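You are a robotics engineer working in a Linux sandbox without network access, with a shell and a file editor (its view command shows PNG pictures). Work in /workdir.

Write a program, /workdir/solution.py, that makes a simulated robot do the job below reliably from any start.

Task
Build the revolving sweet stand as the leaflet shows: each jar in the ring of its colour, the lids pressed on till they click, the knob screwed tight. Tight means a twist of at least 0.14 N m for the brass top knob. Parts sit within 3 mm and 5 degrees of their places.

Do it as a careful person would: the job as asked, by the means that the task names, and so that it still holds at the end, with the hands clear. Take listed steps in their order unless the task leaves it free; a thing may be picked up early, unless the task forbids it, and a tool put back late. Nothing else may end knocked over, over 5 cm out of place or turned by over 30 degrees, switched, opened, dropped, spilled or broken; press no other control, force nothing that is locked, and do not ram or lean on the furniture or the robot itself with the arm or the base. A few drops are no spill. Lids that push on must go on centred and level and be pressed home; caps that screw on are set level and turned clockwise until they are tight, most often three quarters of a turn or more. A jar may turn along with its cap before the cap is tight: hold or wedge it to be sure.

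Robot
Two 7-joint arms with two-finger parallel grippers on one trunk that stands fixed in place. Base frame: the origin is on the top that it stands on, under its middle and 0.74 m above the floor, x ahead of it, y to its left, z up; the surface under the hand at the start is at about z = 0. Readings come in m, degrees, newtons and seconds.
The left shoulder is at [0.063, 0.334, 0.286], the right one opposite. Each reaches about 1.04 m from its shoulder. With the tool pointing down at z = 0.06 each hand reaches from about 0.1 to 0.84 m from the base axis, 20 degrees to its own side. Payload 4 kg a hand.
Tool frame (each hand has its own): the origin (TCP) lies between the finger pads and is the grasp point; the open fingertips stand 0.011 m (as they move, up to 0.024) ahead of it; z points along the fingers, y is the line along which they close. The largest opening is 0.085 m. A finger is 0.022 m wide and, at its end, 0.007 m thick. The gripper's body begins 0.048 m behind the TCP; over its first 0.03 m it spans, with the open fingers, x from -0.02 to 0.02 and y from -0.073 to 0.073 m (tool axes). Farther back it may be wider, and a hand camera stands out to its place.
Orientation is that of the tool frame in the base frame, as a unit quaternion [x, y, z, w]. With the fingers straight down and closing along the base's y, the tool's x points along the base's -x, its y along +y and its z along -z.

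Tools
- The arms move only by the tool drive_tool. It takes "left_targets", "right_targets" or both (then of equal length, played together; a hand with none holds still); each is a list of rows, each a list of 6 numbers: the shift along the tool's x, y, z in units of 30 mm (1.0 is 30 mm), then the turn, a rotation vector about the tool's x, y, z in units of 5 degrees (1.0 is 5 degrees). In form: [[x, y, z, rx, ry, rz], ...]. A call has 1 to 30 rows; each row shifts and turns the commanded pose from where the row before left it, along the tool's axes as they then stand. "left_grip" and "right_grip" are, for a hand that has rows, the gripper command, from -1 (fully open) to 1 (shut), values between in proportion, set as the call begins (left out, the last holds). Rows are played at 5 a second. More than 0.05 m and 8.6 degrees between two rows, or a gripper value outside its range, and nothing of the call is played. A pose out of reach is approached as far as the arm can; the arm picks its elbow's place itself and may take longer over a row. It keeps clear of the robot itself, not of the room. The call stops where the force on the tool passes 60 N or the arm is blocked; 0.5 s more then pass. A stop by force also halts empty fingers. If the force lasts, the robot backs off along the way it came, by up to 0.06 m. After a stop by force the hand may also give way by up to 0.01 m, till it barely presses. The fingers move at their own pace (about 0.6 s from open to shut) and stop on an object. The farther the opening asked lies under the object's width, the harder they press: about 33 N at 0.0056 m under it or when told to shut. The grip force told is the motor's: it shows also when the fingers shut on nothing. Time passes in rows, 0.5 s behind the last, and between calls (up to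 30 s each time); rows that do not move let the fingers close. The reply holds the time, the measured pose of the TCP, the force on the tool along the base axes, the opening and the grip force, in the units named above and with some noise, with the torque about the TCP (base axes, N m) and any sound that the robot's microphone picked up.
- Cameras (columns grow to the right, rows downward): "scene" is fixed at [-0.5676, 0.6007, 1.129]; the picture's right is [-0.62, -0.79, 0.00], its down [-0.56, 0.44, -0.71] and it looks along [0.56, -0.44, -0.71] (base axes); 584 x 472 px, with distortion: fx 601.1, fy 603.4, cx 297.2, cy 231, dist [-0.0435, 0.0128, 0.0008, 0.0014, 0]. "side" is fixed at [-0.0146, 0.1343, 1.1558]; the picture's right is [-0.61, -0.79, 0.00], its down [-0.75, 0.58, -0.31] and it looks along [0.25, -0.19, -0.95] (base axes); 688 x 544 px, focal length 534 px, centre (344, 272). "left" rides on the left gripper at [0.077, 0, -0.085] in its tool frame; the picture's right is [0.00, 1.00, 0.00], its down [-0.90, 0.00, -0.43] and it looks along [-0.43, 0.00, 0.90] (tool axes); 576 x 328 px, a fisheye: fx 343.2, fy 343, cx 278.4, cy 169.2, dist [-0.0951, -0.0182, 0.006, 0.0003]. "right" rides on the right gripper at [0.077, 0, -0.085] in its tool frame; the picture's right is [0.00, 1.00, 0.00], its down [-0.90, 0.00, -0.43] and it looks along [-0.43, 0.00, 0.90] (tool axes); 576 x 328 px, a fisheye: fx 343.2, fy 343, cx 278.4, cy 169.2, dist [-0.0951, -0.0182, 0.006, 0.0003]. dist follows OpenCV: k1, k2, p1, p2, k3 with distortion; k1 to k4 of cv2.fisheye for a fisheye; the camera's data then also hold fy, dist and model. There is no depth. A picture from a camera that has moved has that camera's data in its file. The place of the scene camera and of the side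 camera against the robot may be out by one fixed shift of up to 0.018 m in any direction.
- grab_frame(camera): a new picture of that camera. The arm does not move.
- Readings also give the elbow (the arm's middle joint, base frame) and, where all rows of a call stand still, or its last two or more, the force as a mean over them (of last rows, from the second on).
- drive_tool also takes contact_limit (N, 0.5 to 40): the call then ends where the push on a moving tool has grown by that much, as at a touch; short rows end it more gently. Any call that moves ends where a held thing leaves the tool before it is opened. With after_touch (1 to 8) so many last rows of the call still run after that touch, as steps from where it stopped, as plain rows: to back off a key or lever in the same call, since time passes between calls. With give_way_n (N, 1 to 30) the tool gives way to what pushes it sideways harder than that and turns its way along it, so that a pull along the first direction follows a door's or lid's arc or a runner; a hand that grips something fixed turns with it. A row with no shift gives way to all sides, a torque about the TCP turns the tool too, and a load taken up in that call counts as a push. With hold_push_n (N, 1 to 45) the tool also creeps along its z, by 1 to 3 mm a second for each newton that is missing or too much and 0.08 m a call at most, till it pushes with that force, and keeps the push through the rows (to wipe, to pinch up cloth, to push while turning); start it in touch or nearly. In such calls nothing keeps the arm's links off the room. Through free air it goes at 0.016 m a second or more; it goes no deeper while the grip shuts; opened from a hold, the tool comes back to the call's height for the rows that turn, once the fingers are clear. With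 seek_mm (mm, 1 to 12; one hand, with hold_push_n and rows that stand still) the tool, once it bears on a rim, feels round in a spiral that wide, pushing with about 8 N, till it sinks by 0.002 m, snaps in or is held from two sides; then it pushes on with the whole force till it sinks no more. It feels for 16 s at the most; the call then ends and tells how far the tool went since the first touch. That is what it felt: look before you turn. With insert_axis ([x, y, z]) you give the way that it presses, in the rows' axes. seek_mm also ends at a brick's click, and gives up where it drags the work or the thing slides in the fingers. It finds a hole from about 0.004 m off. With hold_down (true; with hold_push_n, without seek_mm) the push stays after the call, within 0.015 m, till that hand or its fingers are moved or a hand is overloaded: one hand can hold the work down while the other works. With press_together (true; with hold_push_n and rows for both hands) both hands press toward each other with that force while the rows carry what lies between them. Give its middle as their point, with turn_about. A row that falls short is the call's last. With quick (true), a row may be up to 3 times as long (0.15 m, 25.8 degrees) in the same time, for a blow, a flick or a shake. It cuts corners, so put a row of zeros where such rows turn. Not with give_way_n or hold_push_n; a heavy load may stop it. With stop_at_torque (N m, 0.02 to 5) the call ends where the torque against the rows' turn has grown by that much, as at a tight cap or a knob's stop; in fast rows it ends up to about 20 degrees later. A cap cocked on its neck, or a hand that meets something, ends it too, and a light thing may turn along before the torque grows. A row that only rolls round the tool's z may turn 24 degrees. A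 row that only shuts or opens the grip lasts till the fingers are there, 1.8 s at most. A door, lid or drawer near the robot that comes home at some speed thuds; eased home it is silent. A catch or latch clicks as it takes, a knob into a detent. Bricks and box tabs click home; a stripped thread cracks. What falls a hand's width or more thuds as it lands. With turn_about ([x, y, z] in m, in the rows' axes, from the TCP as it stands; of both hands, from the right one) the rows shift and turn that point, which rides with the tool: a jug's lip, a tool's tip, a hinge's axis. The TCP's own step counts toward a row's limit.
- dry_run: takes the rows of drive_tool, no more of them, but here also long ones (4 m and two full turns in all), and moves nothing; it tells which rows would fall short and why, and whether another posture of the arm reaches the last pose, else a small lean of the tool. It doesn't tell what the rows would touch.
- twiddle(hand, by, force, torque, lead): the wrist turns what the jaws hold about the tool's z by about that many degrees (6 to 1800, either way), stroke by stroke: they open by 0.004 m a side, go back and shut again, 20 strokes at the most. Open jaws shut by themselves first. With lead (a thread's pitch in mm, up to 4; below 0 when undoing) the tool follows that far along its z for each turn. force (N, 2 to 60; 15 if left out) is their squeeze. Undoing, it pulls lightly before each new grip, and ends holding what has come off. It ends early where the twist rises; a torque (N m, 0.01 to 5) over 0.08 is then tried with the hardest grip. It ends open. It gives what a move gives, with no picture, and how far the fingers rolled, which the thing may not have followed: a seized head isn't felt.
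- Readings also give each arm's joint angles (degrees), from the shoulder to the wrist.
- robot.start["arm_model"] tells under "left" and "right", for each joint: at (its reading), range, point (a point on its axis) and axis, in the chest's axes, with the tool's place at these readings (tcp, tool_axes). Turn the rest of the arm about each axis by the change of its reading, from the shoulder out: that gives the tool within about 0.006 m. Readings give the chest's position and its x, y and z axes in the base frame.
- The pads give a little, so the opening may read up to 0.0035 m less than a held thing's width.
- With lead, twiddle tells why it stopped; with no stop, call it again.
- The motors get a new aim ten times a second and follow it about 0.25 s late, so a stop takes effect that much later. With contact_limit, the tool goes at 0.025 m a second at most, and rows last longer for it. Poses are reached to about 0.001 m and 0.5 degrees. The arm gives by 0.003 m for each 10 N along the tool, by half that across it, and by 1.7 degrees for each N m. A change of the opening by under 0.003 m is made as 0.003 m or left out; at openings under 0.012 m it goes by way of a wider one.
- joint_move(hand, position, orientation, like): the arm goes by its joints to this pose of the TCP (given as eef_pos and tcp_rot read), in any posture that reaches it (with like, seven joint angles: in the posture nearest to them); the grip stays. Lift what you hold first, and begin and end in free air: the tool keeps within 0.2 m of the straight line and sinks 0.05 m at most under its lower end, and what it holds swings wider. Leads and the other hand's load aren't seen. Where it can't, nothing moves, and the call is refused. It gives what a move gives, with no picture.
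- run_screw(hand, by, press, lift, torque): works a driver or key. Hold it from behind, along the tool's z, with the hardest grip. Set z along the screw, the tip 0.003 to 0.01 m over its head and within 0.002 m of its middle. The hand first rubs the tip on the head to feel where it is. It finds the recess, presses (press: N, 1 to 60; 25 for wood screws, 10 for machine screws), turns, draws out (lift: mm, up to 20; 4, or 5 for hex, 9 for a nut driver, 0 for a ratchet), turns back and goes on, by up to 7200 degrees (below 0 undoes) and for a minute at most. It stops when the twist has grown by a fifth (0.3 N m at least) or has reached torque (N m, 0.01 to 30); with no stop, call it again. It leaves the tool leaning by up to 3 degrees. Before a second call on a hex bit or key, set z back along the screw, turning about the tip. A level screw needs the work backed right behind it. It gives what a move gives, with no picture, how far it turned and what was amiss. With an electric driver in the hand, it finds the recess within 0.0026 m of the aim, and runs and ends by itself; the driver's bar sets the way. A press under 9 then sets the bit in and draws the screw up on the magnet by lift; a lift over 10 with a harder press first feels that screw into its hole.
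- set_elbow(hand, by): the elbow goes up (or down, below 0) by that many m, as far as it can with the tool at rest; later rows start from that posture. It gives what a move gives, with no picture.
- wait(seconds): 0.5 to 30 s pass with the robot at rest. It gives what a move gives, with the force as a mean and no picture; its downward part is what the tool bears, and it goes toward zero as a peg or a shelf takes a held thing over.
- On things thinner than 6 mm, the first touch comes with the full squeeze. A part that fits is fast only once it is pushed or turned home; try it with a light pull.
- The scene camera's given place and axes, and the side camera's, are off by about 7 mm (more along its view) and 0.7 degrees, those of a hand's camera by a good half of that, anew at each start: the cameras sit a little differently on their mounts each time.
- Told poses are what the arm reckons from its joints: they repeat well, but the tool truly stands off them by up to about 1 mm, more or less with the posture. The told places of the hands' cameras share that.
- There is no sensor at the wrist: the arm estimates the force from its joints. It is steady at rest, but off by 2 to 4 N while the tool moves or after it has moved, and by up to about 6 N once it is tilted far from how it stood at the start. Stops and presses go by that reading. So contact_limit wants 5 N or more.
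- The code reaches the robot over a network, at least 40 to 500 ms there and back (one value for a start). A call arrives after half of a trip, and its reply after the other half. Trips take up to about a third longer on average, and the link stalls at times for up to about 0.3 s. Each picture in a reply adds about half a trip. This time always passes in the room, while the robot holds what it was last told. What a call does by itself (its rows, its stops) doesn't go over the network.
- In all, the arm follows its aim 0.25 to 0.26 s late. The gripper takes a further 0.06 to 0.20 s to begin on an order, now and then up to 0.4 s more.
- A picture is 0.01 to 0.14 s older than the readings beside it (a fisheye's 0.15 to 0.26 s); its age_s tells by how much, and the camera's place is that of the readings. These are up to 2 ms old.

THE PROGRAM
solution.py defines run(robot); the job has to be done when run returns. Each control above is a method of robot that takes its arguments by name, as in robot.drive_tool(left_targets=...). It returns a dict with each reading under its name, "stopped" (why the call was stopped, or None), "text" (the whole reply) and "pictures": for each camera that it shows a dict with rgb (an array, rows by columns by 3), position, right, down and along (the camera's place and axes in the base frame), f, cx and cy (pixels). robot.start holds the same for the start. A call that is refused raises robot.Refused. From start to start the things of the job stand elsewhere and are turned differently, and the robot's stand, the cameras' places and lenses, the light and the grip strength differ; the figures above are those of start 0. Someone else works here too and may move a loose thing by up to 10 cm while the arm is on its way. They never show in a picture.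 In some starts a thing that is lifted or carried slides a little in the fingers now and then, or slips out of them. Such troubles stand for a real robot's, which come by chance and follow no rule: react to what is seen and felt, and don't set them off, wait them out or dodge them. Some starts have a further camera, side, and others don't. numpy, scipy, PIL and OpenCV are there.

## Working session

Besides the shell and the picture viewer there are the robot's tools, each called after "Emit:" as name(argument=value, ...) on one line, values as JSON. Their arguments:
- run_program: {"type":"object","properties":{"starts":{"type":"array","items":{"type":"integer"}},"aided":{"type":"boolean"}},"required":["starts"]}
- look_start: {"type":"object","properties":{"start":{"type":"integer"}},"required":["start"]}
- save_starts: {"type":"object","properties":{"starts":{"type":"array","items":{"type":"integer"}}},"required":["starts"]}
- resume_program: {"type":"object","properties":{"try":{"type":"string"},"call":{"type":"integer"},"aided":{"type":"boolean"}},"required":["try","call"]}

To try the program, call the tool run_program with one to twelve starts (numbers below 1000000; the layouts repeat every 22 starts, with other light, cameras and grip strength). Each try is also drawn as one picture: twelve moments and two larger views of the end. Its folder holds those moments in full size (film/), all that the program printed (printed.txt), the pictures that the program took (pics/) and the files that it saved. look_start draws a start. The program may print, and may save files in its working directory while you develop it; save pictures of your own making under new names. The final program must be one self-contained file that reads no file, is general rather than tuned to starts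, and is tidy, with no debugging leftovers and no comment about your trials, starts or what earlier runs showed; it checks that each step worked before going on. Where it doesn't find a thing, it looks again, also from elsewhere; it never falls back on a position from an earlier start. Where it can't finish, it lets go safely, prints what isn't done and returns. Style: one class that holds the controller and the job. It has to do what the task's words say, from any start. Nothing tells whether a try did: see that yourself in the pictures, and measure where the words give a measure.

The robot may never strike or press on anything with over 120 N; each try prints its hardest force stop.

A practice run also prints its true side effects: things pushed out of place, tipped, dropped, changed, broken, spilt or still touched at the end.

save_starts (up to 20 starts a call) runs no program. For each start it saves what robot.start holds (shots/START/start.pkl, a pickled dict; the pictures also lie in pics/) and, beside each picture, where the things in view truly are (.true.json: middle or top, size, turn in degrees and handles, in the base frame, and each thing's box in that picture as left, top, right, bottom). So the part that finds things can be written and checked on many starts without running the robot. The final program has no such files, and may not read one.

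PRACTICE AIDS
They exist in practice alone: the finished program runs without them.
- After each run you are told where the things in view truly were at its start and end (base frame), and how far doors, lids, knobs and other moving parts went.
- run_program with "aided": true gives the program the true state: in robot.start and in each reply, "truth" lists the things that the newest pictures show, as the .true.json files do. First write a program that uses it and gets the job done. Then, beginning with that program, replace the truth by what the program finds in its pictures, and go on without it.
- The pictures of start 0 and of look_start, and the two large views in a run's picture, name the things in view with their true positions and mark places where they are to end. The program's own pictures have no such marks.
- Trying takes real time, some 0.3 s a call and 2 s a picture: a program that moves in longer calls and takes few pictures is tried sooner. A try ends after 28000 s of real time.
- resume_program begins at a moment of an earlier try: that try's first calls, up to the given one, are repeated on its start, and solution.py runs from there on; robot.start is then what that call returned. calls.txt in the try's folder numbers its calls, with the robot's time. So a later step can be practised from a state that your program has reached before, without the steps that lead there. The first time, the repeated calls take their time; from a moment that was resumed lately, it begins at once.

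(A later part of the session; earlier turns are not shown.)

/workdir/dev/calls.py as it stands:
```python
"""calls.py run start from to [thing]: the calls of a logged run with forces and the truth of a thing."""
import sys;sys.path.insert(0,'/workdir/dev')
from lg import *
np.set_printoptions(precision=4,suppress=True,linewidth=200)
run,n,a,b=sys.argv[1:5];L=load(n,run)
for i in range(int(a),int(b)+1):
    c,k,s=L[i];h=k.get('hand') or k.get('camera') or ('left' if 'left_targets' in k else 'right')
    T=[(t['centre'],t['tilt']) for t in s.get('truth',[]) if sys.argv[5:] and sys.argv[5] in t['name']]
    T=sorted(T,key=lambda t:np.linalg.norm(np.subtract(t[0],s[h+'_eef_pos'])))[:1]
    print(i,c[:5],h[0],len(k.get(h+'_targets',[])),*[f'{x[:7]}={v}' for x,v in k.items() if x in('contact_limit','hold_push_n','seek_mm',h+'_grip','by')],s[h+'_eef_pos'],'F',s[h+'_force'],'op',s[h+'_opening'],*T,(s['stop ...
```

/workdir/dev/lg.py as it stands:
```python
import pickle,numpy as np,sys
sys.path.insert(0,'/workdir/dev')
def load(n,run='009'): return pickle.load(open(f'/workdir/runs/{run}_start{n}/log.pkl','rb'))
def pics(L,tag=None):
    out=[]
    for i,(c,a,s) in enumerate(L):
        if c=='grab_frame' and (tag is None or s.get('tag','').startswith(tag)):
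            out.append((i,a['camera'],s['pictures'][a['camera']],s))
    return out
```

```bash
cd /workdir; cat dev/digest.py | head -40; python3 dev/digest.py 016 2>&1 | cut -c1-220 | head -120
```

```text
"""Prints the unusual lines of traces."""
import sys,re,glob
for f in sorted(glob.glob(f'/workdir/runs/{sys.argv[1]}_start*/trace.txt')):
    if sys.argv[2:] and f.split('start')[1].split('/')[0] not in sys.argv[2:]: continue
    print('#####',f.split('/')[3]);n=0
    for l in open(f):
        b=l[11:].strip();l=l[:5]+b
        odd=(b.startswith(('hunt','put_back','regrip','set_aside','REFUSED','Traceback','stand_up')) or '-> False' in b and not b.startswith('=make_room') or b.startswith(('adjusted','=take')) and '-> None' in b
             or b.startswith('.') and not re.search(r"\['contact_limit'\].*(changed by as much)|torque asked",b) and 'snap' not in b)
        if odd and n<25: print(re.sub(r'\s+',' ',l)[:int(200)]);n+=1
##### 016_start45
 54 measure_stand [1] <turntable [ 0.348 -0.05 0.21 ] err [-0.4 0.7 0.2] yaw -5> -> False <foot [ 0.348 -0.05 0. ] err [-0.5 0.2 0. ]> (0.0s)
 206 measure_stand [1] <lid [ 0.305 -0.002 0.165] err [-0.2 0.5 -0.2]> -> False <turntable [ 0.347 -0.05 0.034] err [-0.7 0.1 0. ] yaw -0> (0.2s)
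##### 016_start46
 21 locate [10] <lid [ 0.067 -0.136 0. ] err [0.1 0. 0. ]> [-0.12 1.05 -0.72 0.72] -> False (0.7s)
 21 hunt <lid [ 0.067 -0.136 0. ] err [0.1 0. 0. ]>
 54 measure_stand [1] <turntable [0.263 0.007 0.21 ] err [ 0. -1.6 1. ] yaw 1> -> False <foot [0.263 0.008 0. ] err [0.1 0.2 0. ]> (0.0s)
 197 measure_stand [1] <lid [0.221 0.057 0.164] err [-0.6 -0.6 0.3]> -> False <turntable [0.262 0.009 0.034] err [-0.5 -0.1 0. ] yaw -0> (0.2s)
##### 016_start48
 52 measure_stand [1] <turntable [0.257 0.069 0.21 ] err [-0.3 -0.5 0.8] yaw -3> -> False <foot [0.256 0.07 0. ] err [0.3 0.1 0. ]> (0.0s)
 76 set_aside <right t15 h90 r0 c1.6 to [0.42 0.12 0. ] <knob [0.054 0.226 0. ] err [-1.2 0.2 0. ]> op 0.0852>
 216 measure_stand [1] <lid [0.321 0.069 0.164] err [-0.6 1.2 0.5]> -> False <turntable [0.257 0.068 0.034] err [ 1. -2. 0.] yaw -1> (0.3s)
 253 measure_stand [1] <lid [0.194 0.079 0.165] err [1. 0.2 0.4]> -> False <turntable [0.256 0.071 0.034] err [ 0.3 -0.2 0. ] yaw 0> (0.3s)
##### 016_start50
 22 locate [10] <lid [-0.058 0.393 0. ] err [-290.8 801.9 0. ]> [-0.12 1.05 -0.72 0.72] -> False (0.7s)
 22 hunt <lid [-0.058 0.393 0. ] err [-290.8 801.9 0. ]>
 25 locate [1] <lid [-0.058 0.393 0. ] err [-290.8 801.9 0. ]> [-0.308 0.192 0.143 0.643] -> False (0.0s)
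 27 locate [2] <lid [-0.058 0.393 0. ] err [-290.8 801.9 0. ]> [-0.308 0.192 0.143 0.643] -> False (0.0s)
 29 locate [3] <lid [-0.058 0.393 0. ] err [-290.8 801.9 0. ]> [-0.21 0.29 0.31 0.81] -> False (0.1s)
 32 locate [4] <lid [0.138 0.054 0. ] err [-95.3 462.5 0. ]> [0. 0.5 0.03 0.53] -> False (0.1s)
 35 locate [4] <lid [0.138 0.054 0. ] err [-95.3 462.5 0. ]> [0. 0.5 0.31 0.81] -> False (0.1s)
 38 locate [4] <lid [0.138 0.054 0. ] err [-95.3 462.5 0. ]> [ 0. 0.5 -0.25 0.25] -> False (0.1s)
 41 locate [4] <lid [0.619 0.11 0. ] err [ 46.5 528. 0. ]> [0.21 0.71 0.03 0.53] -> False (0.1s)
 43 locate [4] <lid [0.619 0.11 0. ] err [ 46.5 528. 0. ]> [0.21 0.71 0.31 0.81] -> False (0.1s)
 46 locate [4] <lid [0.643 0.12 0. ] err [ 71. 538.3 0. ]> [ 0.21 0.71 -0.25 0.25] -> False (0.1s)
 49 locate [4] <lid [0.643 0.12 0. ] err [ 71. 538.3 0. ]> [0.42 0.92 0.03 0.53] -> False (0.1s)
 52 locate [4] <lid [ 0.385 -0.513 0. ] err [166.8 7.5 0. ]> [ 0. 0.5 -0.53 -0.03] -> False (0.1s)
 55 locate [4] <lid [0.727 0.48 0. ] err [155.5 898.3 0. ]> [0.42 0.92 0.31 0.81] -> False (0.1s)
 88 measure_stand [1] <turntable [ 0.308 -0.195 0.21 ] err [ 0.5 -0.6 0.1] yaw -1> -> False <foot [ 0.307 -0.195 0. ] err [-0. 0.3 0. ]> (0.0s)
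 185 measure_stand [1] <brown jar [ 0.244 -0.199 0.214] err [-0.2 0.2 0.4]> -> False <turntable [ 0.307 -0.195 0.034] err [ 0.5 -0.3 0. ] yaw -0> (0.1s)
 241 measure_stand [1] <lid [ 0.244 -0.199 0.164] err [-0.2 0.6 0.1]> -> False <turntable [ 0.307 -0.194 0.034] err [-0.2 0.1 0. ] yaw -0> (0.2s)
 255 adjusted <right t15 h90 r60 c3.1 to [ 0.371 -0.189 0.114] <lid [ 0.572 -0.418 0. ] err [ 0.3 -0.1 0. ]> op 0.0392> -> None (0.0s)
 256 =take <right t15 h90 r60 c3.1 to [ 0.371 -0.189 0.114] <lid [ 0.572 -0.418 0. ] err [ 0.3 -0.1 0. ]> op 0.0392> -> None (0.2s)
##### 016_start51
 46 adjusted <right t40 h315 r30 c1.5 to [0.46 0.193 0.034] <turntable [ 0.632 -0.023 0. ] err [ 5.3 -1.2 0. ] yaw -0> op 0.0499> -> None (0.0s)
 47 =take <right t40 h315 r30 c1.5 to [0.46 0.193 0.034] <turntable [ 0.632 -0.023 0. ] err [23.3 -8.2 0. ] yaw -0> op 0.0504> -> None (0.5s)
 53 adjusted <left t40 h255 r15 c1.5 to [0.46 0.193 0.034] <turntable [ 0.609 -0.015 0. ] err [0.2 0.4 0. ] yaw -1> op 0.0504> -> None (0.0s)
 54 =take <left t40 h255 r15 c1.5 to [0.46 0.193 0.034] <turntable [ 0.609 -0.015 0. ] err [0.2 0.4 0. ] yaw -1> op 0.0504> -> None (0.7s)
 65 measure_stand [1] <turntable [0.461 0.193 0.21 ] err [0.8 0.4 0.8] yaw 1> -> False <foot [0.46 0.193 0. ] err [0.4 0.6 0. ]> (0.0s)
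 84 measure_stand [1] <sign [0.46 0.191 0.21 ] err [0.4 1.3 0.2]> -> False <turntable [0.461 0.192 0.034] err [ 0.5 -0.4 0. ] yaw -0> (0.2s)
 172 . drive_tool [] stopped in row 5 (left hand): the held thing left the tool; the commanded pose is now the measured one None
 172 put_back <left t15 h255 r60 c0.5 to [0.416 0.237 0.039] <brown jar [ 0.232 -0.288 0.09 ] err [ 8.1 -0.4 90.1]> op 0.0>
 174 hunt <brown jar [ 0.232 -0.288 0. ] err [ 8.1 -0.4 0. ]>
 186 =take <left t15 h255 r60 c0.7 to [0.416 0.237 0.039] <brown jar [ 0.224 -0.288 0. ] err [0.2 0.4 0. ]> op 0.0649> -> None (1.7s)
 196 measure_stand [1] <brown jar [0.416 0.236 0.216] err [-0.7 0.3 0.2]> -> False <turntable [0.461 0.192 0.034] err [ 0.2 -0.2 0. ] yaw 0> (0.1s)
##### 016_start53
 50 measure_stand [1] <turntable [ 0.25 -0.098 0.21 ] err [-0.2 -1.4 0.1] yaw -1> -> False <foot [ 0.251 -0.098 0. ] err [-0.1 -0.6 0. ]> (0.0s)
 221 set_aside <right t45 h120 r60 c2.3 to [0.24 0.1 0. ] <lid [ 0.111 -0.431 0. ] err [ 0.4 -1.1 0. ]> op 0.029>
 225 locate [1] <lid [ 0.111 -0.431 0. ] err [ 0.4 -1.1 0. ]> [-0.009 0.231 -0.551 -0.311] -> False (0.0s)
##### 016_start54
 22 locate [10] <lid [ 0.275 -0.183 0. ] err [-0.3 -0.9 0. ]> [-0.12 1.05 -0.72 0.72] -> False (0.7s)
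 22 hunt <lid [ 0.275 -0.183 0. ] err [-0.3 -0.9 0. ]>
 44 set_aside <left t0 h165 r15 c0.0 to [ 0.4 -0.2 0. ] <lid [ 0.168 -0.056 0. ] err [-0.8 -1.6 0. ]> op 0.0853>
 67 . drive_tool [] stopped in row 5 (right hand): the held thing left the tool; the commanded pose is now the measured one None
 67 put_back <right t40 h150 r-15 c1.2 to [ 0.295 -0.033 0.034] <turntable [0.326 0.169 0.089] err [ 0.9 1.2 89.1] yaw -0> op 0.0>
 69 hunt <turntable [0.326 0.169 0. ] err [0.9 1.2 0. ] yaw -0>
 76 =take <right t40 h150 r-15 c1.5 to [ 0.295 -0.033 0.034] <turntable [0.325 0.167 0. ] err [-0.4 -0.8 0. ] yaw 1> op 0.04> -> None (1.7s)
 80 locate [1] <red jar [ 0.431 -0.095 0. ] err [-1.3 -1.3 0. ]> [ 0.311 0.551 -0.215 0.025] -> False (0.2s)
 86 measure_stand [1] <turntable [ 0.294 -0.033 0.21 ] err [-2.7 -1.2 1.6] yaw 3> -> False <foot [ 0.295 -0.033 0. ] err [-0.5 -0.8 0. ]> (0.0s)
 271 . drive_tool [] stopped in row 5 (right hand): the held thing left the tool; the commanded pose is now the measured one thud
 271 put_back <right t0 h60 r60 c2.0 to [0.285 0.033 0.114] <lid [ 0.345 -0.208 0.215] err [ 43.1 -113.2 102. ]> op 0.0>
 272 hunt <lid [ 0.345 -0.208 0. ] err [-19.9 47.8 0. ]>
 279 =take <right t0 h60 r60 c2.1 to [0.285 0.033 0.114] <lid [ 0.364 -0.256 0. ] err [-0.7 -0.2 0. ]> op 0.0288> -> None (5.3s)
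 293 =seat <right t0 h225 r45 c2.0 to [0.285 0.033 0.114] <lid [0.29 0.03 0.118] err [-0.4 -0.7 5.5]> op 0.0173> [0.285 0.033 0.114] -> False (0.1s)
##### 016_start55
 37 measure_stand [1] <washer [0.332 0.008 0.206] err [-0.6 0.5 -0.8]> -> False <foot [0.333 0.008 0. ] err [ 0.1 -0.1 0. ]> (0.0s)
 58 measure_stand [1] <turntable [0.333 0.008 0.209] err [-0.1 -0.4 -0.6] yaw -8> -> False <foot [0.333 0.009 0. ] err [0.4 0.5 0. ]> (0.0s)
```

```bash
cd /workdir; python3 - <<'E'
import sys,glob;sys.path.insert(0,'dev')
from lg import *
np.set_printoptions(precision=3,suppress=True)
for run,n,name,a,b in(('016','51','turntable',42,48),('012','3','green',106,112),('012','5','brown',153,159)):
    L=load(n,run)
    for i in range(a,b):
        c,k,s=L[i];h=k.get('hand') or k.get('camera') or ('left' if 'left_targets' in k else 'right')
        T=[t['centre'] for t in s['truth'] if name in t['name']]
        print(n,i,c[:5],round(s['clock'],1),T,'d',T and round(np.linalg.norm(np.subtract(T[0],s[h+'_eef_pos'])),3))
E
python3 dev/events.py runs/016_* 2>&1 | cut -c1-200 | head -30; python3 dev/calls.py 016 54 266 272 lid; python3 dev/calls.py 016 54 286 296 lid
```

```text
51 42 joint 106.7 [[0.687, -0.045, 0.025]] d 0.474
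51 43 joint 114.3 [[0.687, -0.045, 0.025]] d 0.208
51 44 drive 115.6 [[0.687, -0.045, 0.025]] d 0.209
51 45 drive 117.4 [[0.632, -0.024, 0.025]] d 0.077
51 46 grab_ 117.4 [[0.627, -0.022, 0.025]] d 0.079
51 47 drive 119.9 [[0.609, -0.015, 0.025]] d 0.211
3 106 grab_ 466.3 [[0.361, -0.235, 0.041]] d 0.301
3 107 joint 470.8 [[0.361, -0.235, 0.041]] d 0.189
3 108 drive 472.6 [[0.361, -0.235, 0.041]] d 0.189
3 109 drive 474.4 [[0.363, -0.291, 0.041]] d 0.094
3 110 grab_ 474.4 [[0.363, -0.293, 0.041]] d 0.095
3 111 drive 477.4 [[0.363, -0.293, 0.041]] d 0.197
5 153 joint 559.7 [[0.644, -0.099, 0.041]] d 0.754
5 154 joint 564.9 [[0.644, -0.099, 0.041]] d 0.19
5 155 drive 566.0 [[0.644, -0.099, 0.041]] d 0.19
5 156 drive 567.7 [[0.695, -0.116, 0.041]] d 0.092
5 157 grab_ 567.7 [[0.698, -0.117, 0.041]] d 0.094
5 158 drive 570.1 [[0.698, -0.117, 0.041]] d 0.197
-- runs/016_start45 grip 41.3 41.5
-- runs/016_start46 grip 40.4 40.3
-- runs/016_start48 grip 28.7 28.5
179 t 629.6 SLIP brown sweet jar [ 1.195 -0.332  4.131] [0.397, -0.295, 0.256] [0.19, 0.063, 0.25] tilt 0 0 tcp z 0.2735 None 0.052 []
-- runs/016_start50 grip 39.3 39.4
-- runs/016_start51 grip 35.4 35.3
45 drive_tool t 117.4 JUMP sweet stand turntable [0.687, -0.045, 0.025] -> [0.632, -0.024, 0.025] 0 dyaw 0.0 hand dist [0.75, 0.08]
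47 drive_tool t 119.9 JUMP sweet stand turntable [0.627, -0.022, 0.025] -> [0.609, -0.015, 0.025] 0 dyaw 0.0 hand dist [0.72, 0.21]
172 t 566.7 SLIP brown sweet jar [22.363 -5.571 87.012] [0.23, -0.289, 0.041] [0.224, -0.288, 0.041] tilt 0 0 tcp z 0.1499 stopped in row 5 (left hand): the held thing left the tool; the commanded pos
-- runs/016_start53 grip 29.3 29.5
-- runs/016_start54 grip 21.3 21.4
67 t 151.6 SLIP sweet stand turntable [57.192  0.927 67.941] [0.325, 0.168, 0.025] [0.325, 0.168, 0.025] tilt 0 0 tcp z 0.1345 stopped in row 5 (right hand): the held thing left the tool; the commande
-- runs/016_start55 grip 27.4 27.3
266 grab_ r 0 [0.3681, -0.3719, 0.1011] F [-1.1, 1.4, 2.1] op 0.0392 ([0.37, -0.37, 0.014], 0)  
267 drive r 3 [0.3689, -0.3707, 0.0765] F [0.6, 0.4, 2.7] op 0.0392 ([0.37, -0.37, 0.014], 0)  
268 drive r 8 contact=12 [0.369, -0.3707, 0.0394] F [-0.9, 1.2, 1.8] op 0.0392 ([0.37, -0.37, 0.014], 0)  
269 drive r 1 right_g=1.0 [0.3689, -0.3707, 0.0394] F [-0.8, 1.3, 1.8] op 0.0176 ([0.369, -0.37, 0.014], 0)  
270 drive r 10 [0.368, -0.3706, 0.2547] F [1.0, 1.3, -0.5] op 0.0176 ([0.369, -0.37, 0.23], 0)  
271 drive r 11 [0.3451, -0.2082, 0.2544] F [0.4, -0.3, 3.5] op 0.0 ([0.302, -0.095, 0.127], 0) the held thing left the tool; the commanded p thud
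272 drive r 1 right_g=0.3176470588235294 [0.3453, -0.2082, 0.2545] F [-0.1, -0.3, 3.2] op 0.0288 ([0.302, -0.095, 0.127], 0)  
286 drive r 8 contact=12 [0.3644, -0.2561, 0.0396] F [-1.1, 1.7, 3.8] op 0.0389 ([0.365, -0.256, 0.014], 0)  
287 drive r 1 right_g=1.0 [0.3644, -0.2562, 0.0395] F [-1.1, 1.6, 3.9] op 0.0176 ([0.365, -0.256, 0.014], 0)  
288 drive r 10 [0.3636, -0.256, 0.2553] F [-0.8, 1.0, 2.1] op 0.0173 ([0.364, -0.256, 0.224], 0)  
289 drive r 8 [0.2844, 0.034, 0.2535] F [-0.4, 0.6, 2.5] op 0.0173 ([0.284, 0.034, 0.222], 0)  
290 grab_ r 0 [0.2844, 0.034, 0.2535] F [-0.4, 0.6, 2.5] op 0.0173 ([0.284, 0.034, 0.222], 0)  
291 drive r 5 [0.2851, 0.032, 0.1827] F [0.0, 0.4, 3.0] op 0.0173 ([0.285, 0.033, 0.151], 0)  
292 drive r 8 contact=8 [0.2859, 0.0329, 0.1591] F [1.6, -0.1, 4.7] op 0.0173 ([0.286, 0.033, 0.128], 1) the force on the tool changed by as much as w 
293 drive r 4 hold_pu=10 seek_mm=5 [0.2896, 0.0303, 0.1579] F [-0.6, 4.8, 10.6] op 0.0173 ([0.29, 0.031, 0.127], 1)  
294 drive r 4 hold_pu=16 [0.2896, 0.0313, 0.1573] F [-0.9, 5.3, 16.6] op 0.0173 ([0.29, 0.032, 0.126], 1)  
295 drive r 4 hold_pu=28 [0.2899, 0.0311, 0.15] F [-0.2, 4.3, 17.5] op 0.0173 ([0.29, 0.033, 0.125], 2)  snap
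296 drive r 1 right_g=0.3176470588235294 [0.2898, 0.0315, 0.1495] F [0.9, 0.5, 2.7] op 0.0292 ([0.29, 0.032, 0.127], 0)  
```

```bash
cd /workdir; ls; wc -l src/*; cat dev/build.sh dev/mk.sh
```

```text
dev
pics
runs
shots
solution.py
src
start0
v
   91 src/a_head.py
  251 src/b_kin.py
  223 src/c_plan.py
  432 src/d_see.py
  327 src/m_class.py
  335 src/n_job.py
    4 src/z_run.py
 1663 total
#!/bin/bash
# usage: build.sh [extra files appended]
cd /workdir; cat src/[a-y]_*.py "$@" > solution.py; python3 -c "import ast;ast.parse(open('solution.py').read())"
#!/bin/bash
# builds the logging version as /tmp/sol_dev.py; with "run" also as solution.py
cd /workdir; cat src/[a-y]_*.py dev/tail.py > /tmp/sol_dev.py; python3 -c "import ast;ast.parse(open('/tmp/sol_dev.py').read())"
[ "$1" = run ] && cp /tmp/sol_dev.py solution.py; true
```

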